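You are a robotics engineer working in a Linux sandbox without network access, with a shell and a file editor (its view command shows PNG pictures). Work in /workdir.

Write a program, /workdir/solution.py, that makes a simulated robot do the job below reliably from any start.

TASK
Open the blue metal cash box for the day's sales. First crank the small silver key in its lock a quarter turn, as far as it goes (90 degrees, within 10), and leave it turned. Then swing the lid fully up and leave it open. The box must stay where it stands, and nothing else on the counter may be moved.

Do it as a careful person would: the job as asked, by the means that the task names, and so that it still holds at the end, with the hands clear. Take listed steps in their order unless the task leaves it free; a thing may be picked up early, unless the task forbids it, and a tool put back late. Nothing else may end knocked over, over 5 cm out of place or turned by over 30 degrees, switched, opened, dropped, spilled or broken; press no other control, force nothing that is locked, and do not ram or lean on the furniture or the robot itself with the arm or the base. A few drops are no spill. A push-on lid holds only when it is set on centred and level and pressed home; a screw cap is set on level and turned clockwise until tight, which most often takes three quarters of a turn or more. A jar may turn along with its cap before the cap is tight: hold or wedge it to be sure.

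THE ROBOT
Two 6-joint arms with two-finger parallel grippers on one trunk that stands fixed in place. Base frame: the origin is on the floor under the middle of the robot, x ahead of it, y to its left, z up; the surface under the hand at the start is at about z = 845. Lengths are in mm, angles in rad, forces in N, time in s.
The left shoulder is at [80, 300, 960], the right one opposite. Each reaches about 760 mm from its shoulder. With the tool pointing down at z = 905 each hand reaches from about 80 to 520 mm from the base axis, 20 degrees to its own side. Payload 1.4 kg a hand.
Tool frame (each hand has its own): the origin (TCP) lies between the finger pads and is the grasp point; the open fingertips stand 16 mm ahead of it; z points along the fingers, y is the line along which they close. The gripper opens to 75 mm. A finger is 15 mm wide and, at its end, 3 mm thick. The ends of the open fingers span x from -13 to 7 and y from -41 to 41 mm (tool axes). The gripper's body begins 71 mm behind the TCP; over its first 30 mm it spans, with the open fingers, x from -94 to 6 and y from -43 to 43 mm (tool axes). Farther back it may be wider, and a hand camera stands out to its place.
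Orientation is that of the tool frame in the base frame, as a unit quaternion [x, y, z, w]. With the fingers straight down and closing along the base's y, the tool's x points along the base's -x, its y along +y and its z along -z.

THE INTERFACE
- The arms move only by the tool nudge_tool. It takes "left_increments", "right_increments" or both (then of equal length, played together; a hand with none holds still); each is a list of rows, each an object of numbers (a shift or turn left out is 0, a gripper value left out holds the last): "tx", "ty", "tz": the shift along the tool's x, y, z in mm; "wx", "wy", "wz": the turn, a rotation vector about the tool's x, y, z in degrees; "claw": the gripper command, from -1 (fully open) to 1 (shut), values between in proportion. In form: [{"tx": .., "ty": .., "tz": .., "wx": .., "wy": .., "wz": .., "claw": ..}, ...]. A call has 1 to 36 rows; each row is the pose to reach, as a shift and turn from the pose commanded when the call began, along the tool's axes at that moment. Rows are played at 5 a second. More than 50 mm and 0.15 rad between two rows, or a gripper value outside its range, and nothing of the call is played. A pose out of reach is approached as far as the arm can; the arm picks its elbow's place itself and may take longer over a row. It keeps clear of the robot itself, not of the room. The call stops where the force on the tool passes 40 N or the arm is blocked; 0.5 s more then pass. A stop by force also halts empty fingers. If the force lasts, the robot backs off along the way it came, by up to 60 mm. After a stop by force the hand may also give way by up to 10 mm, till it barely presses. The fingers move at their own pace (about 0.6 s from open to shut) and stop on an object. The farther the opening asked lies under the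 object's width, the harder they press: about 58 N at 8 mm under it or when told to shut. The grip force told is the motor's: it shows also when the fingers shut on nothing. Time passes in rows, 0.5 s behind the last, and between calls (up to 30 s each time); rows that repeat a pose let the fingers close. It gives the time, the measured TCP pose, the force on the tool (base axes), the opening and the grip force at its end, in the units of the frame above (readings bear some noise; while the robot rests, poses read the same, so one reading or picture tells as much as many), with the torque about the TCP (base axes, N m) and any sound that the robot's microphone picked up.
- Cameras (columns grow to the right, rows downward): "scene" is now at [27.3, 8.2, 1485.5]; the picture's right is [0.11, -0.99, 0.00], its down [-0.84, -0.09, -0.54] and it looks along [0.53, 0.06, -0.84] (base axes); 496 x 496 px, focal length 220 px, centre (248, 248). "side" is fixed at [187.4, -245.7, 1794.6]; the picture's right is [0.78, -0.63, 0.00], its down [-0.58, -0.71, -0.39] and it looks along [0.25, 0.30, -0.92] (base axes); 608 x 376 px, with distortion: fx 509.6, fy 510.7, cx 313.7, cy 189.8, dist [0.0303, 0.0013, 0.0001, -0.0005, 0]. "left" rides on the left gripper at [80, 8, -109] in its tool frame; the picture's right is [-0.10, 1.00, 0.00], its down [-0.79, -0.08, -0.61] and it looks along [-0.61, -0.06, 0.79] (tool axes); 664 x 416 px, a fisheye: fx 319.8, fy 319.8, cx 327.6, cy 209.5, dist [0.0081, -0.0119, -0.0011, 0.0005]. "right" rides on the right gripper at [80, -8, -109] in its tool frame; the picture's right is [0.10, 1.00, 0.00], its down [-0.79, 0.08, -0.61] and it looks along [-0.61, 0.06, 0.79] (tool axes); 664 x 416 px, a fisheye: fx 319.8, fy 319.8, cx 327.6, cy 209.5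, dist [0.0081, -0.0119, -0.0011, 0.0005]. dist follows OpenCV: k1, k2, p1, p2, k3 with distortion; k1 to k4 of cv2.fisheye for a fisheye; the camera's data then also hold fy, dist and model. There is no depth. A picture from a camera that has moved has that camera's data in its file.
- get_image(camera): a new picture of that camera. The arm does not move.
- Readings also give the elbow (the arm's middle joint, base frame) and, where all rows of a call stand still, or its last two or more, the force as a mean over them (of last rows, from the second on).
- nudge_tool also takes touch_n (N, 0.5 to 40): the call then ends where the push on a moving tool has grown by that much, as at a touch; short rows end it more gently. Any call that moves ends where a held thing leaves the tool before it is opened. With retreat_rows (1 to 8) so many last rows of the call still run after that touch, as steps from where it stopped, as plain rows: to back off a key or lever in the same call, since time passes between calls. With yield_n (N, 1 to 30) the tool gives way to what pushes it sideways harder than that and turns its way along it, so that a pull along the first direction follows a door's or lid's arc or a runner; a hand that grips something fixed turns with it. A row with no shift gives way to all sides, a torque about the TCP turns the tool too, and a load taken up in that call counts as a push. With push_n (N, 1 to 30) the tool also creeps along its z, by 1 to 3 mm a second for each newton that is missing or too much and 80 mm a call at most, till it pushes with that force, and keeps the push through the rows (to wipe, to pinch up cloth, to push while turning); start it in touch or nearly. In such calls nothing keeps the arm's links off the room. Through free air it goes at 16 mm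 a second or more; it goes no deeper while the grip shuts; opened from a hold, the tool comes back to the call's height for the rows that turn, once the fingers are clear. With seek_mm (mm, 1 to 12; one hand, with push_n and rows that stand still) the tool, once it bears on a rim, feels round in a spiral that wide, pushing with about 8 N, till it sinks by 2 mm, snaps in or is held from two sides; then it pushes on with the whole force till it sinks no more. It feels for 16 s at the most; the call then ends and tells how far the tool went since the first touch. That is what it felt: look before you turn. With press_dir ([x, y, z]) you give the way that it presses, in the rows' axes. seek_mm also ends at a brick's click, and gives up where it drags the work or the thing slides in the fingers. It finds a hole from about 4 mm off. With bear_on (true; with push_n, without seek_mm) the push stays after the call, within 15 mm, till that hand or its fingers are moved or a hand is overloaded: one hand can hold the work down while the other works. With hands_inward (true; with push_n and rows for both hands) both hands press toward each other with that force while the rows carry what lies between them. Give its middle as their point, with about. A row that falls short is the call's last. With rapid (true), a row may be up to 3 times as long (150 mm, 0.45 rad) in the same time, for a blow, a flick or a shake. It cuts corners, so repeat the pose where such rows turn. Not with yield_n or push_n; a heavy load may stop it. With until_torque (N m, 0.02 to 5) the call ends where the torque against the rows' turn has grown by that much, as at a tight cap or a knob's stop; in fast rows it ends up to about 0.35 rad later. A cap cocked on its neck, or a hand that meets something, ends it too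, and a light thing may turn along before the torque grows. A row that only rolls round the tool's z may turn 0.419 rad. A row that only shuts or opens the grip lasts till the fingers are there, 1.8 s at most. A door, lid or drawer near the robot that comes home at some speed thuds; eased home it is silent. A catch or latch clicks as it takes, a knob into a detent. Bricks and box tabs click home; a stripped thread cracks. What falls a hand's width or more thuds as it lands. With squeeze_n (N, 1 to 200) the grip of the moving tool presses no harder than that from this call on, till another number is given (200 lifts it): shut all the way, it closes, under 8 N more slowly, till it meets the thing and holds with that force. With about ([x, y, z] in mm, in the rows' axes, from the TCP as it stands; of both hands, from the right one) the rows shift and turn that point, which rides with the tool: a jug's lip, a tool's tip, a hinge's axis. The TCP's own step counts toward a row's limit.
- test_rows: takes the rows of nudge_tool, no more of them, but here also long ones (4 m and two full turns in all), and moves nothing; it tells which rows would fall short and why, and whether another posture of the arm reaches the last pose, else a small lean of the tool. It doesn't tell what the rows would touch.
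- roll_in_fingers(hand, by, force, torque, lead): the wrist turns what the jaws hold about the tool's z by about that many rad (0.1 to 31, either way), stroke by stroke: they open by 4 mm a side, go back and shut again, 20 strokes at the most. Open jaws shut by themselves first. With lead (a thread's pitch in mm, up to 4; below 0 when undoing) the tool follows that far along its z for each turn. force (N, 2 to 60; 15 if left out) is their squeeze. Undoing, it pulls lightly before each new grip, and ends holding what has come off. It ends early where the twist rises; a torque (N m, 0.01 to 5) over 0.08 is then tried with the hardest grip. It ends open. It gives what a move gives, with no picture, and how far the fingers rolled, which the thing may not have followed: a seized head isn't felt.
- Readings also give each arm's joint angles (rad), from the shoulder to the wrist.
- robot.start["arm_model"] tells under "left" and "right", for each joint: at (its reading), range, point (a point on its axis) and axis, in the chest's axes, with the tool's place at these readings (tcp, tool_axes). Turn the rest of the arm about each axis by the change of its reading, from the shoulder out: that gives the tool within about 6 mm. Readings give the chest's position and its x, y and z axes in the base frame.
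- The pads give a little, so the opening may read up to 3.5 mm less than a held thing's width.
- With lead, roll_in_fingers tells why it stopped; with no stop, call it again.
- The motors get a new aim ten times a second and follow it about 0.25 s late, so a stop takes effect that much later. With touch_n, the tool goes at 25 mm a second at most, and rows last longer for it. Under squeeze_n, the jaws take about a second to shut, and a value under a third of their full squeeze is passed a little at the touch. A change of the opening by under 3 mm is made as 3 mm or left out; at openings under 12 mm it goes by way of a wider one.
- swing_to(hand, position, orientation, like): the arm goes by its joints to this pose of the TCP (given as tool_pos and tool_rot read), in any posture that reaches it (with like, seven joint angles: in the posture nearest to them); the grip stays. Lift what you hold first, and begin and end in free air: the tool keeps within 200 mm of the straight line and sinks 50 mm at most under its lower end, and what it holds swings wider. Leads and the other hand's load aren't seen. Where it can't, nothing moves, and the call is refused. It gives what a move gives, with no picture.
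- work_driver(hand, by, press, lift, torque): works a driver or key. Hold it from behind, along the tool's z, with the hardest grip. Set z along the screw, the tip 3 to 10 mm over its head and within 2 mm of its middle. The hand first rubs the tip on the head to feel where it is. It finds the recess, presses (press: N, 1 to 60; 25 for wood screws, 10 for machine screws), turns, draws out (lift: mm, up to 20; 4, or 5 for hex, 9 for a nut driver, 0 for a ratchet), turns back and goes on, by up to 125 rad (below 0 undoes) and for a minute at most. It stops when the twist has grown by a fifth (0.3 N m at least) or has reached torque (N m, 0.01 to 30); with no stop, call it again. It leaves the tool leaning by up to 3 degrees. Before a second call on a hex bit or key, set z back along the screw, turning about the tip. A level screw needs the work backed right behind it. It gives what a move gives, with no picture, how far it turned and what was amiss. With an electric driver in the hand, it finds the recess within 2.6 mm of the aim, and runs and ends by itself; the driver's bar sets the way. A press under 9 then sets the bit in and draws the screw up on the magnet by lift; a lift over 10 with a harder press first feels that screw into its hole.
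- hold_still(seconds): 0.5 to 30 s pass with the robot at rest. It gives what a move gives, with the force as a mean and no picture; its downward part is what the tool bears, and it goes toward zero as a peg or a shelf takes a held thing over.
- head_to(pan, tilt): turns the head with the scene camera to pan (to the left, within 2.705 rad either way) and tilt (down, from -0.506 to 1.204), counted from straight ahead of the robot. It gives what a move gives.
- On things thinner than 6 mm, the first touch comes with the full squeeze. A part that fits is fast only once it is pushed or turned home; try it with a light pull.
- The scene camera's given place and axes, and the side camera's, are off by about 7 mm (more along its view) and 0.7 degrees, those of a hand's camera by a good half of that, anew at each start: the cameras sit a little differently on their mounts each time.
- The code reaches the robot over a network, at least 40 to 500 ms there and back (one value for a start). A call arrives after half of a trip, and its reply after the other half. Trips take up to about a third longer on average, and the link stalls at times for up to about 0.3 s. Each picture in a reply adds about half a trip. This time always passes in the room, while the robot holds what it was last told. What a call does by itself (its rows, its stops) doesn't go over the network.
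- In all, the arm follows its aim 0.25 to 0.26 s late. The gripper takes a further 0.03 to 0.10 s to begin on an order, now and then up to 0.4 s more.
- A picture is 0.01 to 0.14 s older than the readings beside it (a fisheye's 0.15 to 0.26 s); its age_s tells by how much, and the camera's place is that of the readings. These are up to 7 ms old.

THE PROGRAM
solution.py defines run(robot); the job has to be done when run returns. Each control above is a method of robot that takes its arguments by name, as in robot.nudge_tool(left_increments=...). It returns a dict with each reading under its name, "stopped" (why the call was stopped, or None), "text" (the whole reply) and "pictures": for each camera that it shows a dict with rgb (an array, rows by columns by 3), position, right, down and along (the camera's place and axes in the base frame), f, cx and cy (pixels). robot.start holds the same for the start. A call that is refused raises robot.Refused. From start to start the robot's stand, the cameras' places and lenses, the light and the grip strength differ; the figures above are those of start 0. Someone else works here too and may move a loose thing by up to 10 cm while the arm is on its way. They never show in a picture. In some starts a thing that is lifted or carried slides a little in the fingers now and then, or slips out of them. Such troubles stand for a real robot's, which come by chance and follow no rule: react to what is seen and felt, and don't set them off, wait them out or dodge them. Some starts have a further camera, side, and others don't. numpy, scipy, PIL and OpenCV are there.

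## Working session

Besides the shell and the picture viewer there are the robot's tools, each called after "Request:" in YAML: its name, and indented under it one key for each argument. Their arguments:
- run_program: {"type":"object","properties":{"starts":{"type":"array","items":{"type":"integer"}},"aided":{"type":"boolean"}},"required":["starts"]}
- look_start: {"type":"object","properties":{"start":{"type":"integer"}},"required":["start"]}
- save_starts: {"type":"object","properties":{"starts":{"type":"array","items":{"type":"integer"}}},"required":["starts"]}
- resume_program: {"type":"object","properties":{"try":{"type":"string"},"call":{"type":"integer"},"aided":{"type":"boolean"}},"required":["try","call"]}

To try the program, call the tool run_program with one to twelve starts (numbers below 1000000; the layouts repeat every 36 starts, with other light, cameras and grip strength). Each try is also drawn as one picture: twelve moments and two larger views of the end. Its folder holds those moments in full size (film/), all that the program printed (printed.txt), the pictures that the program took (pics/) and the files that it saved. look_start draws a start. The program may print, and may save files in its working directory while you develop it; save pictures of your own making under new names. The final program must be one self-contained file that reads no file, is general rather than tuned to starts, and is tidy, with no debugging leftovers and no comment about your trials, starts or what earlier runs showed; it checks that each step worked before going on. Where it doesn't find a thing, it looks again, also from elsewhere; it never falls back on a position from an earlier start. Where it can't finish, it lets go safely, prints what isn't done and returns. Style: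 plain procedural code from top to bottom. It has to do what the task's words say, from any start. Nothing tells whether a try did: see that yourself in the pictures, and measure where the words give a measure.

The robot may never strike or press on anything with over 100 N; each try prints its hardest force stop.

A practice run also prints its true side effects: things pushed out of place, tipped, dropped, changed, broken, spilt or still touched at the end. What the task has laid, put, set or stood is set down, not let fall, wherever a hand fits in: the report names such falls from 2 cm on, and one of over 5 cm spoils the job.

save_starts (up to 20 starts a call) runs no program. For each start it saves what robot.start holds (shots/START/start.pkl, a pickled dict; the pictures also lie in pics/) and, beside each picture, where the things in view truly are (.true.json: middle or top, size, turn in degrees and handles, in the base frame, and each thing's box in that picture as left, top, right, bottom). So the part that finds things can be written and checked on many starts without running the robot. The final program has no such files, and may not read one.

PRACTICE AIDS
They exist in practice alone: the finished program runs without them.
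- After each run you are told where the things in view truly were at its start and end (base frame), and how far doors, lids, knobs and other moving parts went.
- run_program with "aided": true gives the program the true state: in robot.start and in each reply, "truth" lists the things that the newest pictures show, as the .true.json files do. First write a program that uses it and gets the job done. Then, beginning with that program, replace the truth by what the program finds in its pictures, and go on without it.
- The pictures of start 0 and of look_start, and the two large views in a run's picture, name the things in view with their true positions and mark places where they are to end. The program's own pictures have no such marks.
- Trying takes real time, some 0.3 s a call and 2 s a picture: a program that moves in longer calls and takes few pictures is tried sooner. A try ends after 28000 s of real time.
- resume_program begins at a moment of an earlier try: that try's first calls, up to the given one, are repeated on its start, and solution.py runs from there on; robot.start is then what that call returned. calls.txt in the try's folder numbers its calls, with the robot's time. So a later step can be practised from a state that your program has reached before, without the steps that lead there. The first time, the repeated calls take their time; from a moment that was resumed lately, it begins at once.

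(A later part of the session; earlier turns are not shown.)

Request:
run_program:
  starts: [1024,2033,3042,4051,5060,6069,7078,8087,9096,10105,11114,12123]

```text
start 1024: the program ran to its end; ended at 98 s after 74 calls; force stops 0; side effects: none; picture: runs/014_start1024/film.png
truly, at the start (base frame, mm): cash box key middle [381.0, 0.0, 885.0], turned to -0.0 degrees (shut 0.0, open 90.0); cash box lid middle [468.0, 0.0, 920.0], turned to -0.0 degrees (shut 0.0, open 100.0); soy sauce bottle middle [630.0, -315.0, 942.0], turned -160.0 degrees; fish sauce bottle middle [640.0, -230.0, 930.0], turned -50.0 degrees; credit slip middle [650.0, 322.0, 846.0], its own corners [[585.0, 286.0, 845.0], [712.0, 282.0, 845.0], [715.0, 358.0, 845.0], [588.0, 362.0, 845.0]], 100% lying open; empty refill bottle middle [650.0, 225.0, 942.0], turned -90.0 degrees; soy sauce bottle middle [645.0, -400.0, 942.0], turned 70.0 degrees; coin middle [625.0, 440.0, 846.0], turned -90.0 degrees; soy sauce cap middle [630.0, -315.0, 1033.0], turned -160.0 degrees; fish sauce cap middle [640.0, -230.0, 1011.0], turned -50.0 degrees; kitchen scale tare button middle [619.0, -105.0, 864.0], slid to -0.0 (shut 0.0, open 2.0); soy sauce bottle middle [635.0, -480.0, 942.0], turned 25.0 degrees; coin middle [680.0, 400.0, 846.0], turned -40.0 degrees; refill bottle cap middle [650.0, 225.0, 1033.0], turned -90.0 degrees; soy sauce cap middle [645.0, -400.0, 1033.0], turned 70.0 degrees; cash box middle [468.0, 0.0, 873.0], turned -90.0 degrees
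truly, at the end (base frame, mm): cash box key middle [383.0, -5.0, 880.0], turned to 90.0 degrees (shut 0.0, open 90.0); cash box lid middle [589.0, 0.0, 976.0], turned to 100.0 degrees (shut 0.0, open 100.0); soy sauce cap middle [630.0, -315.0, 1033.0], turned -160.0 degrees; soy sauce bottle middle [630.0, -315.0, 942.0], turned -160.0 degrees; fish sauce cap middle [640.0, -230.0, 1011.0], turned -50.0 degrees; refill bottle cap middle [650.0, 225.0, 1033.0], turned -90.0 degrees; fish sauce bottle middle [640.0, -230.0, 930.0], turned -50.0 degrees; soy sauce cap middle [645.0, -400.0, 1033.0], turned 70.0 degrees; empty refill bottle middle [650.0, 225.0, 942.0], turned -90.0 degrees; soy sauce bottle middle [645.0, -400.0, 942.0], turned 70.0 degrees; credit slip middle [650.0, 322.0, 846.0], its own corners [[585.0, 286.0, 845.0], [712.0, 282.0, 845.0], [715.0, 358.0, 845.0], [588.0, 362.0, 845.0]], 100% lying open; soy sauce cap middle [635.0, -480.0, 1033.0], turned 25.0 degrees; soy sauce bottle middle [635.0, -480.0, 942.0], turned 25.0 degrees; coin middle [625.0, 440.0, 846.0], turned -90.0 degrees; kitchen scale tare button middle [619.0, -105.0, 864.0], slid to -0.0 (shut 0.0, open 2.0); cash box middle [470.0, 0.0, 873.0], turned -90.0 degrees
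truly, parts that move: cash box key turns from 0 (shut) to 90 (open) degrees: -0 at the start, -0 to 90 on the way, 90 at the end; cash box lid turns from 0 (shut) to 100 (open) degrees: -0 at the start, -0 to 100 on the way, 100 at the end; kitchen scale tare button slides from 0 (shut) to 2 (open) mm: -0 at the start, -0 to -0 on the way, -0 at the end
Done: the key is turned and the lid is open.

start 2033: the program ran to its end; ended at 103 s after 86 calls; force stops 0; side effects: none; picture: runs/014_start2033/film.png
truly, at the start (base frame, mm): cash box key middle [431.0, 0.0, 885.0], turned to -0.0 degrees (shut 0.0, open 90.0); cash box lid middle [518.0, 0.0, 920.0], turned to -0.0 degrees (shut 0.0, open 100.0); soy sauce bottle middle [680.0, -315.0, 942.0], turned -160.0 degrees; fish sauce bottle middle [690.0, -230.0, 930.0], turned -50.0 degrees; credit slip middle [700.0, 322.0, 846.0], its own corners [[635.0, 286.0, 845.0], [762.0, 282.0, 845.0], [765.0, 358.0, 845.0], [638.0, 362.0, 845.0]], 100% lying open; empty refill bottle middle [700.0, 225.0, 942.0], turned -90.0 degrees; soy sauce bottle middle [695.0, -400.0, 942.0], turned 70.0 degrees; soy sauce cap middle [680.0, -315.0, 1033.0], turned -160.0 degrees; cash box middle [518.0, 0.0, 873.0], turned -90.0 degrees; fish sauce cap middle [690.0, -230.0, 1011.0], turned -50.0 degrees; kitchen scale tare button middle [669.0, -105.0, 864.0], slid to -0.0 (shut 0.0, open 2.0); soy sauce bottle middle [685.0, -480.0, 942.0], turned 25.0 degrees; refill bottle cap middle [700.0, 225.0, 1033.0], turned -90.0 degrees; soy sauce cap middle [695.0, -400.0, 1033.0], turned 70.0 degrees; top counter drawer middle [639.0, 538.0, 731.0], slid to 0.0 (shut 0.0, open 475.0); soy sauce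 cap middle [685.0, -480.0, 1033.0], turned 25.0 degrees
truly, at the end (base frame, mm): cash box key middle [431.0, -5.0, 880.0], turned to 90.0 degrees (shut 0.0, open 90.0); cash box lid middle [637.0, 1.0, 976.0], turned to 100.0 degrees (shut 0.0, open 100.0); soy sauce cap middle [680.0, -315.0, 1033.0], turned -160.0 degrees; soy sauce bottle middle [680.0, -315.0, 942.0], turned -160.0 degrees; fish sauce cap middle [690.0, -230.0, 1011.0], turned -50.0 degrees; fish sauce bottle middle [690.0, -230.0, 930.0], turned -50.0 degrees; refill bottle cap middle [700.0, 225.0, 1033.0], turned -90.0 degrees; soy sauce cap middle [695.0, -400.0, 1033.0], turned 70.0 degrees; empty refill bottle middle [700.0, 225.0, 942.0], turned -90.0 degrees; soy sauce bottle middle [695.0, -400.0, 942.0], turned 70.0 degrees; soy sauce cap middle [685.0, -480.0, 1033.0], turned 25.0 degrees; credit slip middle [700.0, 322.0, 846.0], its own corners [[635.0, 286.0, 845.0], [762.0, 282.0, 845.0], [765.0, 358.0, 845.0], [638.0, 362.0, 845.0]], 100% lying open; coin middle [675.0, 440.0, 846.0], turned -90.0 degrees; soy sauce bottle middle [685.0, -480.0, 942.0], turned 25.0 degrees; cash box middle [518.0, 0.0, 873.0], turned -90.0 degrees; kitchen scale tare button middle [669.0, -105.0, 864.0], slid to -0.0 (shut 0.0, open 2.0)
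truly, parts that move: cash box key turns from 0 (shut) to 90 (open) degrees: -0 at the start, -0 to 90 on the way, 90 at the end; cash box lid turns from 0 (shut) to 100 (open) degrees: -0 at the start, -0 to 100 on the way, 100 at the end; kitchen scale tare button slides from 0 (shut) to 2 (open) mm: -0 at the start, -0 to -0 on the way, -0 at the end; top counter drawer slides from 0 (shut) to 475 (open) mm: 0 at the start, 0 to 0 on the way, 0 at the end; right counter cupboard door turns from 0 (shut) to 108 (open) degrees: 0 at the start, 0 to 0 on the way, 0 at the end; left counter cupboard door turns from 0 (shut) to 108 (open) degrees: 0 at the start, 0 to 0 on the way, 0 at the end
Done: the key is turned and the lid is open.

start 3042: the program ran to its end; ended at 97 s after 74 calls; force stops 0; side effects: none; picture: runs/014_start3042/film.png
truly, at the start (base frame, mm): cash box key middle [381.0, 0.0, 885.0], turned to -0.0 degrees (shut 0.0, open 90.0); cash box lid middle [468.0, 0.0, 920.0], turned to -0.0 degrees (shut 0.0, open 100.0); soy sauce bottle middle [630.0, -315.0, 942.0], turned -160.0 degrees; credit slip middle [650.0, 322.0, 846.0], its own corners [[585.0, 286.0, 845.0], [712.0, 282.0, 845.0], [715.0, 358.0, 845.0], [588.0, 362.0, 845.0]], 100% lying open; fish sauce bottle middle [640.0, -230.0, 930.0], turned -50.0 degrees; empty refill bottle middle [650.0, 225.0, 942.0], turned -90.0 degrees; coin middle [625.0, 440.0, 846.0], turned -90.0 degrees; soy sauce bottle middle [645.0, -400.0, 942.0], turned 70.0 degrees; soy sauce cap middle [630.0, -315.0, 1033.0], turned -160.0 degrees; fish sauce cap middle [640.0, -230.0, 1011.0], turned -50.0 degrees; kitchen scale tare button middle [619.0, -105.0,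 864.0], slid to -0.0 (shut 0.0, open 2.0); coin middle [680.0, 400.0, 846.0], turned -40.0 degrees; refill bottle cap middle [650.0, 225.0, 1033.0], turned -90.0 degrees; soy sauce bottle middle [635.0, -480.0, 942.0], turned 25.0 degrees; soy sauce cap middle [645.0, -400.0, 1033.0], turned 70.0 degrees; cash box middle [468.0, 0.0, 873.0], turned -90.0 degrees
truly, at the end (base frame, mm): cash box key middle [384.0, -7.0, 880.0], turned to 89.9 degrees (shut 0.0, open 90.0); cash box lid middle [590.0, 0.0, 976.0], turned to 100.0 degrees (shut 0.0, open 100.0); soy sauce cap middle [630.0, -315.0, 1033.0], turned -160.0 degrees; soy sauce bottle middle [630.0, -315.0, 942.0], turned -160.0 degrees; fish sauce cap middle [640.0, -230.0, 1011.0], turned -50.0 degrees; refill bottle cap middle [650.0, 225.0, 1033.0], turned -90.0 degrees; fish sauce bottle middle [640.0, -230.0, 930.0], turned -50.0 degrees; empty refill bottle middle [650.0, 225.0, 942.0], turned -90.0 degrees; soy sauce cap middle [645.0, -400.0, 1033.0], turned 70.0 degrees; soy sauce bottle middle [645.0, -400.0, 942.0], turned 70.0 degrees; credit slip middle [650.0, 322.0, 846.0], its own corners [[585.0, 286.0, 845.0], [712.0, 282.0, 845.0], [715.0, 358.0, 845.0], [588.0, 362.0, 845.0]], 100% lying open; soy sauce cap middle [635.0, -480.0, 1033.0], turned 25.0 degrees; coin middle [625.0, 440.0, 846.0], turned -90.0 degrees; soy sauce bottle middle [635.0, -480.0, 942.0], turned 25.0 degrees; kitchen scale tare button middle [619.0, -105.0, 864.0], slid to -0.0 (shut 0.0, open 2.0); cash box middle [470.0, -1.0, 873.0], turned -89.0 degrees
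truly, parts that move: cash box key turns from 0 (shut) to 90 (open) degrees: -0 at the start, -0 to 90 on the way, 89.9 at the end; cash box lid turns from 0 (shut) to 100 (open) degrees: -0 at the start, -0 to 100 on the way, 100 at the end; kitchen scale tare button slides from 0 (shut) to 2 (open) mm: -0 at the start, -0 to -0 on the way, -0 at the end
Done: the key is turned and the lid is open.

start 4051: the program ran to its end; ended at 108 s after 80 calls; force stops 0; side effects: none; picture: runs/014_start4051/film.png
truly, at the start (base frame, mm): cash box key middle [431.0, 0.0, 885.0], turned to -0.0 degrees (shut 0.0, open 90.0); cash box lid middle [518.0, 0.0, 920.0], turned to -0.0 degrees (shut 0.0, open 100.0); soy sauce bottle middle [680.0, -315.0, 942.0], turned -160.0 degrees; fish sauce bottle middle [690.0, -230.0, 930.0], turned -50.0 degrees; credit slip middle [700.0, 322.0, 846.0], its own corners [[635.0, 286.0, 845.0], [762.0, 282.0, 845.0], [765.0, 358.0, 845.0], [638.0, 362.0, 845.0]], 100% lying open; coin middle [675.0, 440.0, 846.0], turned -90.0 degrees; soy sauce bottle middle [695.0, -400.0, 942.0], turned 70.0 degrees; empty refill bottle middle [700.0, 225.0, 942.0], turned -90.0 degrees; soy sauce cap middle [680.0, -315.0, 1033.0], turned -160.0 degrees; cash box middle [518.0, 0.0, 873.0], turned -90.0 degrees; fish sauce cap middle [690.0, -230.0, 1011.0], turned -50.0 degrees; kitchen scale tare button middle [669.0, -105.0, 864.0], slid to -0.0 (shut 0.0, open 2.0); soy sauce bottle middle [685.0, -480.0, 942.0], turned 25.0 degrees; soy sauce cap middle [695.0, -400.0, 1033.0], turned 70.0 degrees; refill bottle cap middle [700.0, 225.0, 1033.0], turned -90.0 degrees; coin middle [730.0, 400.0, 846.0],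 turned -40.0 degrees
truly, at the end (base frame, mm): cash box key middle [430.0, -6.0, 880.0], turned to 89.8 degrees (shut 0.0, open 90.0); cash box lid middle [636.0, 0.0, 976.0], turned to 100.0 degrees (shut 0.0, open 100.0); soy sauce cap middle [680.0, -315.0, 1033.0], turned -160.0 degrees; soy sauce bottle middle [680.0, -315.0, 942.0], turned -160.0 degrees; fish sauce cap middle [690.0, -230.0, 1011.0], turned -50.0 degrees; fish sauce bottle middle [690.0, -230.0, 930.0], turned -50.0 degrees; refill bottle cap middle [700.0, 225.0, 1033.0], turned -90.0 degrees; empty refill bottle middle [700.0, 225.0, 942.0], turned -90.0 degrees; soy sauce bottle middle [695.0, -400.0, 942.0], turned 70.0 degrees; credit slip middle [700.0, 322.0, 846.0], its own corners [[635.0, 286.0, 845.0], [762.0, 282.0, 845.0], [765.0, 358.0, 845.0], [638.0, 362.0, 845.0]], 100% lying open; cash box middle [517.0, -1.0, 873.0], turned -90.0 degrees; soy sauce cap middle [685.0, -480.0, 1033.0], turned 25.0 degrees; coin middle [675.0, 440.0, 846.0], turned -90.0 degrees; soy sauce bottle middle [685.0, -480.0, 942.0], turned 25.0 degrees; kitchen scale tare button middle [669.0, -105.0, 864.0], slid to -0.0 (shut 0.0, open 2.0); coin middle [730.0, 400.0, 846.0], turned -40.0 degrees
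truly, parts that move: cash box key turns from 0 (shut) to 90 (open) degrees: -0 at the start, -0 to 90 on the way, 89.8 at the end; cash box lid turns from 0 (shut) to 100 (open) degrees: -0 at the start, -0 to 100 on the way, 100 at the end; kitchen scale tare button slides from 0 (shut) to 2 (open) mm: -0 at the start, -0 to -0 on the way, -0 at the end; left counter cupboard door turns from 0 (shut) to 108 (open) degrees: 0 at the start, 0 to 0 on the way, 0 at the end
Done: the key is turned and the lid is open.

start 5060: the program ran to its end; ended at 109 s after 78 calls; force stops 0; side effects: none; picture: runs/014_start5060/film.png
truly, at the start (base frame, mm): cash box key middle [381.0, 0.0, 885.0], turned to -0.0 degrees (shut 0.0, open 90.0); cash box lid middle [468.0, 0.0, 920.0], turned to -0.0 degrees (shut 0.0, open 100.0); soy sauce bottle middle [630.0, -315.0, 942.0], turned -160.0 degrees; fish sauce bottle middle [640.0, -230.0, 930.0], turned -50.0 degrees; credit slip middle [650.0, 322.0, 846.0], its own corners [[585.0, 286.0, 845.0], [712.0, 282.0, 845.0], [715.0, 358.0, 845.0], [588.0, 362.0, 845.0]], 100% lying open; empty refill bottle middle [650.0, 225.0, 942.0], turned -90.0 degrees; coin middle [625.0, 440.0, 846.0], turned -90.0 degrees; soy sauce bottle middle [645.0, -400.0, 942.0], turned 70.0 degrees; soy sauce cap middle [630.0, -315.0, 1033.0], turned -160.0 degrees; fish sauce cap middle [640.0, -230.0, 1011.0], turned -50.0 degrees; kitchen scale tare button middle [619.0, -105.0, 864.0], slid to -0.0 (shut 0.0, open 2.0); refill bottle cap middle [650.0, 225.0, 1033.0], turned -90.0 degrees; coin middle [680.0, 400.0, 846.0], turned -40.0 degrees; soy sauce bottle middle [635.0, -480.0, 942.0], turned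 25.0 degrees; cash box middle [468.0, 0.0, 873.0], turned -90.0 degrees; soy sauce cap middle [645.0, -400.0, 1033.0], turned 70.0 degrees
truly, at the end (base frame, mm): cash box key middle [382.0, -5.0, 880.0], turned to 90.0 degrees (shut 0.0, open 90.0); cash box lid middle [588.0, 0.0, 976.0], turned to 100.0 degrees (shut 0.0, open 100.0); soy sauce cap middle [630.0, -315.0, 1033.0], turned -160.0 degrees; soy sauce bottle middle [630.0, -315.0, 942.0], turned -160.0 degrees; fish sauce cap middle [640.0, -230.0, 1011.0], turned -50.0 degrees; refill bottle cap middle [650.0, 225.0, 1033.0], turned -90.0 degrees; fish sauce bottle middle [640.0, -230.0, 930.0], turned -50.0 degrees; soy sauce cap middle [645.0, -400.0, 1033.0], turned 70.0 degrees; empty refill bottle middle [650.0, 225.0, 942.0], turned -90.0 degrees; soy sauce bottle middle [645.0, -400.0, 942.0], turned 70.0 degrees; credit slip middle [650.0, 322.0, 846.0], its own corners [[585.0, 286.0, 845.0], [712.0, 282.0, 845.0], [715.0, 358.0, 845.0], [588.0, 362.0, 845.0]], 100% lying open; soy sauce cap middle [635.0, -480.0, 1033.0], turned 25.0 degrees; soy sauce bottle middle [635.0, -480.0, 942.0], turned 25.0 degrees; coin middle [625.0, 440.0, 846.0], turned -90.0 degrees; cash box middle [468.0, 0.0, 873.0], turned -90.0 degrees; kitchen scale tare button middle [619.0, -105.0, 864.0], slid to -0.0 (shut 0.0, open 2.0)
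truly, parts that move: cash box key turns from 0 (shut) to 90 (open) degrees: -0 at the start, -0 to 90 on the way, 90 at the end; cash box lid turns from 0 (shut) to 100 (open) degrees: -0 at the start, -0 to 100 on the way, 100 at the end; kitchen scale tare button slides from 0 (shut) to 2 (open) mm: -0 at the start, -0 to -0 on the way, -0 at the end
Done: the key is turned and the lid is open.

start 6069: the program ran to its end; ended at 105 s after 76 calls; force stops 0; side effects: none; picture: runs/014_start6069/film.png
truly, at the start (base frame, mm): cash box key middle [431.0, 0.0, 885.0], turned to -0.0 degrees (shut 0.0, open 90.0); cash box lid middle [518.0, 0.0, 920.0], turned to -0.0 degrees (shut 0.0, open 100.0); soy sauce bottle middle [680.0, -315.0, 942.0], turned -160.0 degrees; fish sauce bottle middle [690.0, -230.0, 930.0], turned -50.0 degrees; credit slip middle [700.0, 322.0, 846.0], its own corners [[635.0, 286.0, 845.0], [762.0, 282.0, 845.0], [765.0, 358.0, 845.0], [638.0, 362.0, 845.0]], 100% lying open; coin middle [675.0, 440.0, 846.0], turned -90.0 degrees; empty refill bottle middle [700.0, 225.0, 942.0], turned -90.0 degrees; soy sauce bottle middle [695.0, -400.0, 942.0], turned 70.0 degrees; soy sauce cap middle [680.0, -315.0, 1033.0], turned -160.0 degrees; cash box middle [518.0, 0.0, 873.0], turned -90.0 degrees; fish sauce cap middle [690.0, -230.0, 1011.0], turned -50.0 degrees; kitchen scale tare button middle [669.0, -105.0, 864.0], slid to -0.0 (shut 0.0, open 2.0); soy sauce bottle middle [685.0, -480.0, 942.0], turned 25.0 degrees; refill bottle cap middle [700.0, 225.0, 1033.0], turned -90.0 degrees; soy sauce cap middle [695.0, -400.0, 1033.0], turned 70.0 degrees; coin middle [730.0, 400.0, 846.0], turned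 -40.0 degrees
truly, at the end (base frame, mm): cash box key middle [432.0, -5.0, 880.0], turned to 90.0 degrees (shut 0.0, open 90.0); cash box lid middle [638.0, 0.0, 976.0], turned to 100.0 degrees (shut 0.0, open 100.0); soy sauce cap middle [680.0, -315.0, 1033.0], turned -160.0 degrees; soy sauce bottle middle [680.0, -315.0, 942.0], turned -160.0 degrees; fish sauce cap middle [690.0, -230.0, 1011.0], turned -50.0 degrees; refill bottle cap middle [700.0, 225.0, 1033.0], turned -90.0 degrees; fish sauce bottle middle [690.0, -230.0, 930.0], turned -50.0 degrees; soy sauce cap middle [695.0, -400.0, 1033.0], turned 70.0 degrees; empty refill bottle middle [700.0, 225.0, 942.0], turned -90.0 degrees; soy sauce bottle middle [695.0, -400.0, 942.0], turned 70.0 degrees; credit slip middle [700.0, 322.0, 846.0], its own corners [[635.0, 286.0, 845.0], [762.0, 282.0, 845.0], [765.0, 358.0, 845.0], [638.0, 362.0, 845.0]], 100% lying open; soy sauce cap middle [685.0, -480.0, 1033.0], turned 25.0 degrees; coin middle [675.0, 440.0, 846.0], turned -90.0 degrees; soy sauce bottle middle [685.0, -480.0, 942.0], turned 25.0 degrees; cash box middle [518.0, 0.0, 873.0], turned -90.0 degrees; kitchen scale tare button middle [669.0, -105.0, 864.0], slid to -0.0 (shut 0.0, open 2.0)
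truly, parts that move: cash box key turns from 0 (shut) to 90 (open) degrees: -0 at the start, -0 to 90 on the way, 90 at the end; cash box lid turns from 0 (shut) to 100 (open) degrees: -0 at the start, -0 to 100 on the way, 100 at the end; kitchen scale tare button slides from 0 (shut) to 2 (open) mm: -0 at the start, -0 to -0 on the way, -0 at the end; left counter cupboard door turns from 0 (shut) to 108 (open) degrees: 0 at the start, 0 to 0 on the way, 0 at the end
Done: the key is turned and the lid is open.

start 7078: the program ran to its end; ended at 138 s after 82 calls; force stops 0; side effects: none; picture: runs/014_start7078/film.png
truly, at the start (base frame, mm): cash box key middle [381.0, 0.0, 885.0], turned to -0.0 degrees (shut 0.0, open 90.0); cash box lid middle [468.0, 0.0, 920.0], turned to -0.0 degrees (shut 0.0, open 100.0); soy sauce bottle middle [630.0, -315.0, 942.0], turned -160.0 degrees; fish sauce bottle middle [640.0, -230.0, 930.0], turned -50.0 degrees; credit slip middle [650.0, 322.0, 846.0], its own corners [[585.0, 286.0, 845.0], [712.0, 282.0, 845.0], [715.0, 358.0, 845.0], [588.0, 362.0, 845.0]], 100% lying open; empty refill bottle middle [650.0, 225.0, 942.0], turned -90.0 degrees; soy sauce bottle middle [645.0, -400.0, 942.0], turned 70.0 degrees; coin middle [625.0, 440.0, 846.0], turned -90.0 degrees; soy sauce cap middle [630.0, -315.0, 1033.0], turned -160.0 degrees; fish sauce cap middle [640.0, -230.0, 1011.0], turned -50.0 degrees; kitchen scale tare button middle [619.0, -105.0, 864.0], slid to -0.0 (shut 0.0, open 2.0); soy sauce bottle middle [635.0, -480.0, 942.0], turned 25.0 degrees; coin middle [680.0, 400.0, 846.0], turned -40.0 degrees; refill bottle cap middle [650.0, 225.0, 1033.0], turned -90.0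 degrees; soy sauce cap middle [645.0, -400.0, 1033.0], turned 70.0 degrees; cash box middle [468.0, 0.0, 873.0], turned -90.0 degrees
truly, at the end (base frame, mm): cash box key middle [382.0, -5.0, 880.0], turned to 90.0 degrees (shut 0.0, open 90.0); cash box lid middle [588.0, 0.0, 976.0], turned to 100.0 degrees (shut 0.0, open 100.0); soy sauce cap middle [630.0, -315.0, 1033.0], turned -160.0 degrees; soy sauce bottle middle [630.0, -315.0, 942.0], turned -160.0 degrees; fish sauce cap middle [640.0, -230.0, 1011.0], turned -50.0 degrees; refill bottle cap middle [650.0, 225.0, 1033.0], turned -90.0 degrees; fish sauce bottle middle [640.0, -230.0, 930.0], turned -50.0 degrees; soy sauce cap middle [645.0, -400.0, 1033.0], turned 70.0 degrees; empty refill bottle middle [650.0, 225.0, 942.0], turned -90.0 degrees; soy sauce bottle middle [645.0, -400.0, 942.0], turned 70.0 degrees; credit slip middle [650.0, 322.0, 846.0], its own corners [[585.0, 286.0, 845.0], [712.0, 282.0, 845.0], [715.0, 358.0, 845.0], [588.0, 362.0, 845.0]], 100% lying open; soy sauce cap middle [635.0, -480.0, 1033.0], turned 25.0 degrees; soy sauce bottle middle [635.0, -480.0, 942.0], turned 25.0 degrees; coin middle [625.0, 440.0, 846.0], turned -90.0 degrees; kitchen scale tare button middle [619.0, -105.0, 864.0], slid to -0.0 (shut 0.0, open 2.0); cash box middle [469.0, 0.0, 873.0], turned -90.0 degrees
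truly, parts that move: cash box key turns from 0 (shut) to 90 (open) degrees: -0 at the start, -0 to 90 on the way, 90 at the end; cash box lid turns from 0 (shut) to 100 (open) degrees: -0 at the start, -0 to 100 on the way, 100 at the end; kitchen scale tare button slides from 0 (shut) to 2 (open) mm: -0 at the start, -0 to -0 on the way, -0 at the end
Done: the key is turned and the lid is open.

start 8087: the program ran to its end; ended at 103 s after 74 calls; force stops 0; side effects: none; picture: runs/014_start8087/film.png
truly, at the start (base frame, mm): cash box key middle [431.0, 0.0, 885.0], turned to -0.0 degrees (shut 0.0, open 90.0); cash box lid middle [518.0, 0.0, 920.0], turned to -0.0 degrees (shut 0.0, open 100.0); soy sauce bottle middle [680.0, -315.0, 942.0], turned -160.0 degrees; fish sauce bottle middle [690.0, -230.0, 930.0], turned -50.0 degrees; credit slip middle [700.0, 322.0, 846.0], its own corners [[635.0, 286.0, 845.0], [762.0, 282.0, 845.0], [765.0, 358.0, 845.0], [638.0, 362.0, 845.0]], 100% lying open; empty refill bottle middle [700.0, 225.0, 942.0], turned -90.0 degrees; soy sauce bottle middle [695.0, -400.0, 942.0], turned 70.0 degrees; soy sauce cap middle [680.0, -315.0, 1033.0], turned -160.0 degrees; cash box middle [518.0, 0.0, 873.0], turned -90.0 degrees; fish sauce cap middle [690.0, -230.0, 1011.0], turned -50.0 degrees; kitchen scale tare button middle [669.0, -105.0, 864.0], slid to -0.0 (shut 0.0, open 2.0); soy sauce bottle middle [685.0, -480.0, 942.0], turned 25.0 degrees; refill bottle cap middle [700.0, 225.0, 1033.0], turned -90.0 degrees; soy sauce cap middle [695.0, -400.0, 1033.0], turned 70.0 degrees; soy sauce cap middle [685.0, -480.0, 1033.0], turned 25.0 degrees; top counter drawer middle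 [639.0, 538.0, 731.0], slid to 0.0 (shut 0.0, open 475.0)
truly, at the end (base frame, mm): cash box key middle [433.0, -6.0, 880.0], turned to 90.0 degrees (shut 0.0, open 90.0); cash box lid middle [639.0, 1.0, 976.0], turned to 100.0 degrees (shut 0.0, open 100.0); soy sauce cap middle [680.0, -315.0, 1033.0], turned -160.0 degrees; soy sauce bottle middle [680.0, -315.0, 942.0], turned -160.0 degrees; fish sauce cap middle [690.0, -230.0, 1011.0], turned -50.0 degrees; refill bottle cap middle [700.0, 225.0, 1033.0], turned -90.0 degrees; fish sauce bottle middle [690.0, -230.0, 930.0], turned -50.0 degrees; empty refill bottle middle [700.0, 225.0, 942.0], turned -90.0 degrees; soy sauce cap middle [695.0, -400.0, 1033.0], turned 70.0 degrees; soy sauce bottle middle [695.0, -400.0, 942.0], turned 70.0 degrees; credit slip middle [700.0, 322.0, 846.0], its own corners [[635.0, 286.0, 845.0], [762.0, 282.0, 845.0], [765.0, 358.0, 845.0], [638.0, 362.0, 845.0]], 100% lying open; soy sauce cap middle [685.0, -480.0, 1033.0], turned 25.0 degrees; cash box middle [519.0, 0.0, 873.0], turned -90.0 degrees; coin middle [675.0, 440.0, 846.0], turned -90.0 degrees; soy sauce bottle middle [685.0, -480.0, 942.0], turned 25.0 degrees; kitchen scale tare button middle [669.0, -105.0, 864.0], slid to -0.0 (shut 0.0, open 2.0)
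truly, parts that move: cash box key turns from 0 (shut) to 90 (open) degrees: -0 at the start, -0 to 90 on the way, 90 at the end; cash box lid turns from 0 (shut) to 100 (open) degrees: -0 at the start, -0 to 100 on the way, 100 at the end; kitchen scale tare button slides from 0 (shut) to 2 (open) mm: -0 at the start, -0 to -0 on the way, -0 at the end; top counter drawer slides from 0 (shut) to 475 (open) mm: 0 at the start, 0 to 0 on the way, 0 at the end; right counter cupboard door turns from 0 (shut) to 108 (open) degrees: 0 at the start, 0 to 0 on the way, 0 at the end; left counter cupboard door turns from 0 (shut) to 108 (open) degrees: 0 at the start, 0 to 0 on the way, 0 at the end
Done: the key is turned and the lid is open.

start 9096: the program ran to its end; ended at 105 s after 76 calls; force stops 0; side effects: none; picture: runs/014_start9096/film.png
truly, at the start (base frame, mm): cash box key middle [381.0, 0.0, 885.0], turned to -0.0 degrees (shut 0.0, open 90.0); cash box lid middle [468.0, 0.0, 920.0], turned to -0.0 degrees (shut 0.0, open 100.0); soy sauce bottle middle [630.0, -315.0, 942.0], turned -160.0 degrees; fish sauce bottle middle [640.0, -230.0, 930.0], turned -50.0 degrees; credit slip middle [650.0, 322.0, 846.0], its own corners [[585.0, 286.0, 845.0], [712.0, 282.0, 845.0], [715.0, 358.0, 845.0], [588.0, 362.0, 845.0]], 100% lying open; soy sauce bottle middle [645.0, -400.0, 942.0], turned 70.0 degrees; empty refill bottle middle [650.0, 225.0, 942.0], turned -90.0 degrees; soy sauce cap middle [630.0, -315.0, 1033.0], turned -160.0 degrees; fish sauce cap middle [640.0, -230.0, 1011.0], turned -50.0 degrees; kitchen scale tare button middle [619.0, -105.0, 864.0], slid to -0.0 (shut 0.0, open 2.0); soy sauce bottle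 middle [635.0, -480.0, 942.0], turned 25.0 degrees; refill bottle cap middle [650.0, 225.0, 1033.0], turned -90.0 degrees; soy sauce cap middle [645.0, -400.0, 1033.0], turned 70.0 degrees; coin middle [680.0, 400.0, 846.0], turned -40.0 degrees; cash box middle [468.0, 0.0, 873.0], turned -90.0 degrees; soy sauce cap middle [635.0, -480.0, 1033.0], turned 25.0 degrees
truly, at the end (base frame, mm): cash box key middle [381.0, -4.0, 880.0], turned to 90.0 degrees (shut 0.0, open 90.0); cash box lid middle [587.0, 0.0, 976.0], turned to 100.0 degrees (shut 0.0, open 100.0); soy sauce cap middle [630.0, -315.0, 1033.0], turned -160.0 degrees; soy sauce bottle middle [630.0, -315.0, 942.0], turned -160.0 degrees; fish sauce cap middle [640.0, -230.0, 1011.0], turned -50.0 degrees; refill bottle cap middle [650.0, 225.0, 1033.0], turned -90.0 degrees; fish sauce bottle middle [640.0, -230.0, 930.0], turned -50.0 degrees; soy sauce cap middle [645.0, -400.0, 1033.0], turned 70.0 degrees; empty refill bottle middle [650.0, 225.0, 942.0], turned -90.0 degrees; soy sauce bottle middle [645.0, -400.0, 942.0], turned 70.0 degrees; soy sauce cap middle [635.0, -480.0, 1033.0], turned 25.0 degrees; credit slip middle [650.0, 322.0, 846.0], its own corners [[585.0, 286.0, 845.0], [712.0, 282.0, 845.0], [715.0, 358.0, 845.0], [588.0, 362.0, 845.0]], 100% lying open; soy sauce bottle middle [635.0, -480.0, 942.0], turned 25.0 degrees; coin middle [625.0, 440.0, 846.0], turned -90.0 degrees; kitchen scale tare button middle [619.0, -105.0, 864.0], slid to -0.0 (shut 0.0, open 2.0); cash box middle [468.0, 1.0, 873.0], turned -90.0 degrees
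truly, parts that move: cash box key turns from 0 (shut) to 90 (open) degrees: -0 at the start, -0 to 90 on the way, 90 at the end; cash box lid turns from 0 (shut) to 100 (open) degrees: -0 at the start, -0 to 100 on the way, 100 at the end; kitchen scale tare button slides from 0 (shut) to 2 (open) mm: -0 at the start, -0 to -0 on the way, -0 at the end
Done: the key is turned and the lid is open.

start 10105: the program ran to its end; ended at 114 s after 82 calls; force stops 0; side effects: none; picture: runs/014_start10105/film.png
truly, at the start (base frame, mm): cash box key middle [431.0, 0.0, 885.0], turned to -0.0 degrees (shut 0.0, open 90.0); cash box lid middle [518.0, 0.0, 920.0], turned to -0.0 degrees (shut 0.0, open 100.0); soy sauce bottle middle [680.0, -315.0, 942.0], turned -160.0 degrees; fish sauce bottle middle [690.0, -230.0, 930.0], turned -50.0 degrees; credit slip middle [700.0, 322.0, 846.0], its own corners [[635.0, 286.0, 845.0], [762.0, 282.0, 845.0], [765.0, 358.0, 845.0], [638.0, 362.0, 845.0]], 100% lying open; empty refill bottle middle [700.0, 225.0, 942.0], turned -90.0 degrees; soy sauce bottle middle [695.0, -400.0, 942.0], turned 70.0 degrees; soy sauce cap middle [680.0, -315.0, 1033.0], turned -160.0 degrees; cash box middle [518.0, 0.0, 873.0], turned -90.0 degrees; fish sauce cap middle [690.0, -230.0, 1011.0], turned -50.0 degrees; kitchen scale tare button middle [669.0, -105.0, 864.0], slid to -0.0 (shut 0.0, open 2.0); soy sauce bottle middle [685.0, -480.0, 942.0], turned 25.0 degrees; refill bottle cap middle [700.0, 225.0, 1033.0], turned -90.0 degrees; soy sauce cap middle [695.0, -400.0, 1033.0], turned 70.0 degrees; soy sauce cap middle [685.0, -480.0, 1033.0], turned 25.0 degrees; top counter drawer middle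 [639.0, 538.0, 731.0], slid to 0.0 (shut 0.0, open 475.0)
truly, at the end (base frame, mm): cash box key middle [433.0, -8.0, 880.0], turned to 90.0 degrees (shut 0.0, open 90.0); cash box lid middle [639.0, 0.0, 976.0], turned to 100.0 degrees (shut 0.0, open 100.0); soy sauce cap middle [680.0, -315.0, 1033.0], turned -160.0 degrees; soy sauce bottle middle [680.0, -315.0, 942.0], turned -160.0 degrees; fish sauce cap middle [690.0, -230.0, 1011.0], turned -50.0 degrees; refill bottle cap middle [700.0, 225.0, 1033.0], turned -90.0 degrees; fish sauce bottle middle [690.0, -230.0, 930.0], turned -50.0 degrees; soy sauce cap middle [695.0, -400.0, 1033.0], turned 70.0 degrees; empty refill bottle middle [700.0, 225.0, 942.0], turned -90.0 degrees; soy sauce bottle middle [695.0, -400.0, 942.0], turned 70.0 degrees; soy sauce cap middle [685.0, -480.0, 1033.0], turned 25.0 degrees; credit slip middle [700.0, 322.0, 846.0], its own corners [[635.0, 286.0, 845.0], [762.0, 282.0, 845.0], [765.0, 358.0, 845.0], [638.0, 362.0, 845.0]], 100% lying open; coin middle [675.0, 440.0, 846.0], turned -90.0 degrees; soy sauce bottle middle [685.0, -480.0, 942.0], turned 25.0 degrees; cash box middle [519.0, -2.0, 873.0], turned -89.0 degrees; kitchen scale tare button middle [669.0, -105.0, 864.0], slid to -0.0 (shut 0.0, open 2.0)
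truly, parts that move: cash box key turns from 0 (shut) to 90 (open) degrees: -0 at the start, -0 to 90 on the way, 90 at the end; cash box lid turns from 0 (shut) to 100 (open) degrees: -0 at the start, -0 to 100 on the way, 100 at the end; kitchen scale tare button slides from 0 (shut) to 2 (open) mm: -0 at the start, -0 to -0 on the way, -0 at the end; top counter drawer slides from 0 (shut) to 475 (open) mm: 0 at the start, 0 to 0 on the way, 0 at the end; right counter cupboard door turns from 0 (shut) to 108 (open) degrees: 0 at the start, 0 to 0 on the way, 0 at the end; left counter cupboard door turns from 0 (shut) to 108 (open) degrees: 0 at the start, 0 to 0 on the way, 0 at the end
Done: the key is turned and the lid is open.

start 11114: the program ran to its end; ended at 102 s after 84 calls; force stops 0; side effects: none; picture: runs/014_start11114/film.png
truly, at the start (base frame, mm): cash box key middle [381.0, 0.0, 885.0], turned to -0.0 degrees (shut 0.0, open 90.0); cash box lid middle [468.0, 0.0, 920.0], turned to -0.0 degrees (shut 0.0, open 100.0); soy sauce bottle middle [630.0, -315.0, 942.0], turned -160.0 degrees; fish sauce bottle middle [640.0, -230.0, 930.0], turned -50.0 degrees; credit slip middle [650.0, 322.0, 846.0], its own corners [[585.0, 286.0, 845.0], [712.0, 282.0, 845.0], [715.0, 358.0, 845.0], [588.0, 362.0, 845.0]], 100% lying open; empty refill bottle middle [650.0, 225.0, 942.0], turned -90.0 degrees; soy sauce bottle middle [645.0, -400.0, 942.0], turned 70.0 degrees; soy sauce cap middle [630.0, -315.0, 1033.0], turned -160.0 degrees; fish sauce cap middle [640.0, -230.0, 1011.0], turned -50.0 degrees; kitchen scale tare button middle [619.0, -105.0, 864.0], slid to -0.0 (shut 0.0, open 2.0); soy sauce bottle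 middle [635.0, -480.0, 942.0], turned 25.0 degrees; refill bottle cap middle [650.0, 225.0, 1033.0], turned -90.0 degrees; soy sauce cap middle [645.0, -400.0, 1033.0], turned 70.0 degrees; cash box middle [468.0, 0.0, 873.0], turned -90.0 degrees; soy sauce cap middle [635.0, -480.0, 1033.0], turned 25.0 degrees; top counter drawer middle [589.0, 538.0, 731.0], slid to 0.0 (shut 0.0, open 475.0)
truly, at the end (base frame, mm): cash box key middle [382.0, -4.0, 880.0], turned to 89.9 degrees (shut 0.0, open 90.0); cash box lid middle [588.0, 0.0, 976.0], turned to 100.0 degrees (shut 0.0, open 100.0); soy sauce cap middle [630.0, -315.0, 1033.0], turned -160.0 degrees; soy sauce bottle middle [630.0, -315.0, 942.0], turned -160.0 degrees; fish sauce cap middle [640.0, -230.0, 1011.0], turned -50.0 degrees; refill bottle cap middle [650.0, 225.0, 1033.0], turned -90.0 degrees; fish sauce bottle middle [640.0, -230.0, 930.0], turned -50.0 degrees; soy sauce cap middle [645.0, -400.0, 1033.0], turned 70.0 degrees; empty refill bottle middle [650.0, 225.0, 942.0], turned -90.0 degrees; soy sauce bottle middle [645.0, -400.0, 942.0], turned 70.0 degrees; credit slip middle [650.0, 322.0, 846.0], its own corners [[585.0, 286.0, 845.0], [712.0, 282.0, 845.0], [715.0, 358.0, 845.0], [588.0, 362.0, 845.0]], 100% lying open; soy sauce cap middle [635.0, -480.0, 1033.0], turned 25.0 degrees; soy sauce bottle middle [635.0, -480.0, 942.0], turned 25.0 degrees; coin middle [625.0, 440.0, 846.0], turned -90.0 degrees; kitchen scale tare button middle [619.0, -105.0, 864.0], slid to -0.0 (shut 0.0, open 2.0); cash box middle [468.0, 1.0, 873.0], turned -90.0 degrees
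truly, parts that move: cash box key turns from 0 (shut) to 90 (open) degrees: -0 at the start, -0 to 90 on the way, 89.9 at the end; cash box lid turns from 0 (shut) to 100 (open) degrees: -0 at the start, -0 to 100 on the way, 100 at the end; kitchen scale tare button slides from 0 (shut) to 2 (open) mm: -0 at the start, -0 to -0 on the way, -0 at the end; top counter drawer slides from 0 (shut) to 475 (open) mm: 0 at the start, 0 to 0 on the way, 0 at the end
Done: the key is turned and the lid is open.

start 12123: the program ran to its end; ended at 111 s after 80 calls; force stops 0; side effects: none; picture: runs/014_start12123/film.png
truly, at the start (base frame, mm): cash box key middle [431.0, 0.0, 885.0], turned to -0.0 degrees (shut 0.0, open 90.0); cash box lid middle [518.0, 0.0, 920.0], turned to -0.0 degrees (shut 0.0, open 100.0); soy sauce bottle middle [680.0, -315.0, 942.0], turned -160.0 degrees; credit slip middle [700.0, 322.0, 846.0], its own corners [[635.0, 286.0, 845.0], [762.0, 282.0, 845.0], [765.0, 358.0, 845.0], [638.0, 362.0, 845.0]], 100% lying open; fish sauce bottle middle [690.0, -230.0, 930.0], turned -50.0 degrees; coin middle [675.0, 440.0, 846.0], turned -90.0 degrees; empty refill bottle middle [700.0, 225.0, 942.0], turned -90.0 degrees; soy sauce bottle middle [695.0, -400.0, 942.0], turned 70.0 degrees; soy sauce cap middle [680.0, -315.0, 1033.0], turned -160.0 degrees; cash box middle [518.0, 0.0, 873.0], turned -90.0 degrees; fish sauce cap middle [690.0, -230.0, 1011.0], turned -50.0 degrees; kitchen scale tare button middle [669.0, -105.0, 864.0], slid to -0.0 (shut 0.0, open 2.0); soy sauce bottle middle [685.0, -480.0, 942.0], turned 25.0 degrees; refill bottle cap middle [700.0, 225.0, 1033.0], turned -90.0 degrees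; coin middle [730.0, 400.0, 846.0], turned -40.0 degrees; soy sauce cap middle [695.0, -400.0, 1033.0], turned 70.0 degrees
truly, at the end (base frame, mm): cash box key middle [430.0, -5.0, 880.0], turned to 90.0 degrees (shut 0.0, open 90.0); cash box lid middle [636.0, 0.0, 976.0], turned to 100.0 degrees (shut 0.0, open 100.0); soy sauce cap middle [680.0, -315.0, 1033.0], turned -160.0 degrees; soy sauce bottle middle [680.0, -315.0, 942.0], turned -160.0 degrees; fish sauce cap middle [690.0, -230.0, 1011.0], turned -50.0 degrees; refill bottle cap middle [700.0, 225.0, 1033.0], turned -90.0 degrees; fish sauce bottle middle [690.0, -230.0, 930.0], turned -50.0 degrees; empty refill bottle middle [700.0, 225.0, 942.0], turned -90.0 degrees; soy sauce cap middle [695.0, -400.0, 1033.0], turned 70.0 degrees; soy sauce bottle middle [695.0, -400.0, 942.0], turned 70.0 degrees; credit slip middle [700.0, 322.0, 846.0], its own corners [[635.0, 286.0, 845.0], [762.0, 282.0, 845.0], [765.0, 358.0, 845.0], [638.0, 362.0, 845.0]], 100% lying open; coin middle [675.0, 440.0, 846.0], turned -90.0 degrees; cash box middle [516.0, 0.0, 873.0], turned -90.0 degrees; soy sauce cap middle [685.0, -480.0, 1033.0], turned 25.0 degrees; soy sauce bottle middle [685.0, -480.0, 942.0], turned 25.0 degrees; kitchen scale tare button middle [669.0, -105.0, 864.0], slid to -0.0 (shut 0.0, open 2.0)
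truly, parts that move: cash box key turns from 0 (shut) to 90 (open) degrees: -0 at the start, -0 to 90 on the way, 90 at the end; cash box lid turns from 0 (shut) to 100 (open) degrees: -0 at the start, -0 to 100 on the way, 100 at the end; kitchen scale tare button slides from 0 (shut) to 2 (open) mm: -0 at the start, -0 to -0 on the way, -0 at the end; left counter cupboard door turns from 0 (shut) to 108 (open) degrees: 0 at the start, 0 to 0 on the way, 0 at the end
Done: the key is turned and the lid is open.
```

```bash
cd /workdir; cmp solution.py final.py && wc -l solution.py; ls runs | tail -15
```

```text
625 solution.py
012_start15
013_start0
013_start2
014_start10105
014_start1024
014_start11114
014_start12123
014_start2033
014_start3042
014_start4051
014_start5060
014_start6069
014_start7078
014_start8087
014_start9096
```

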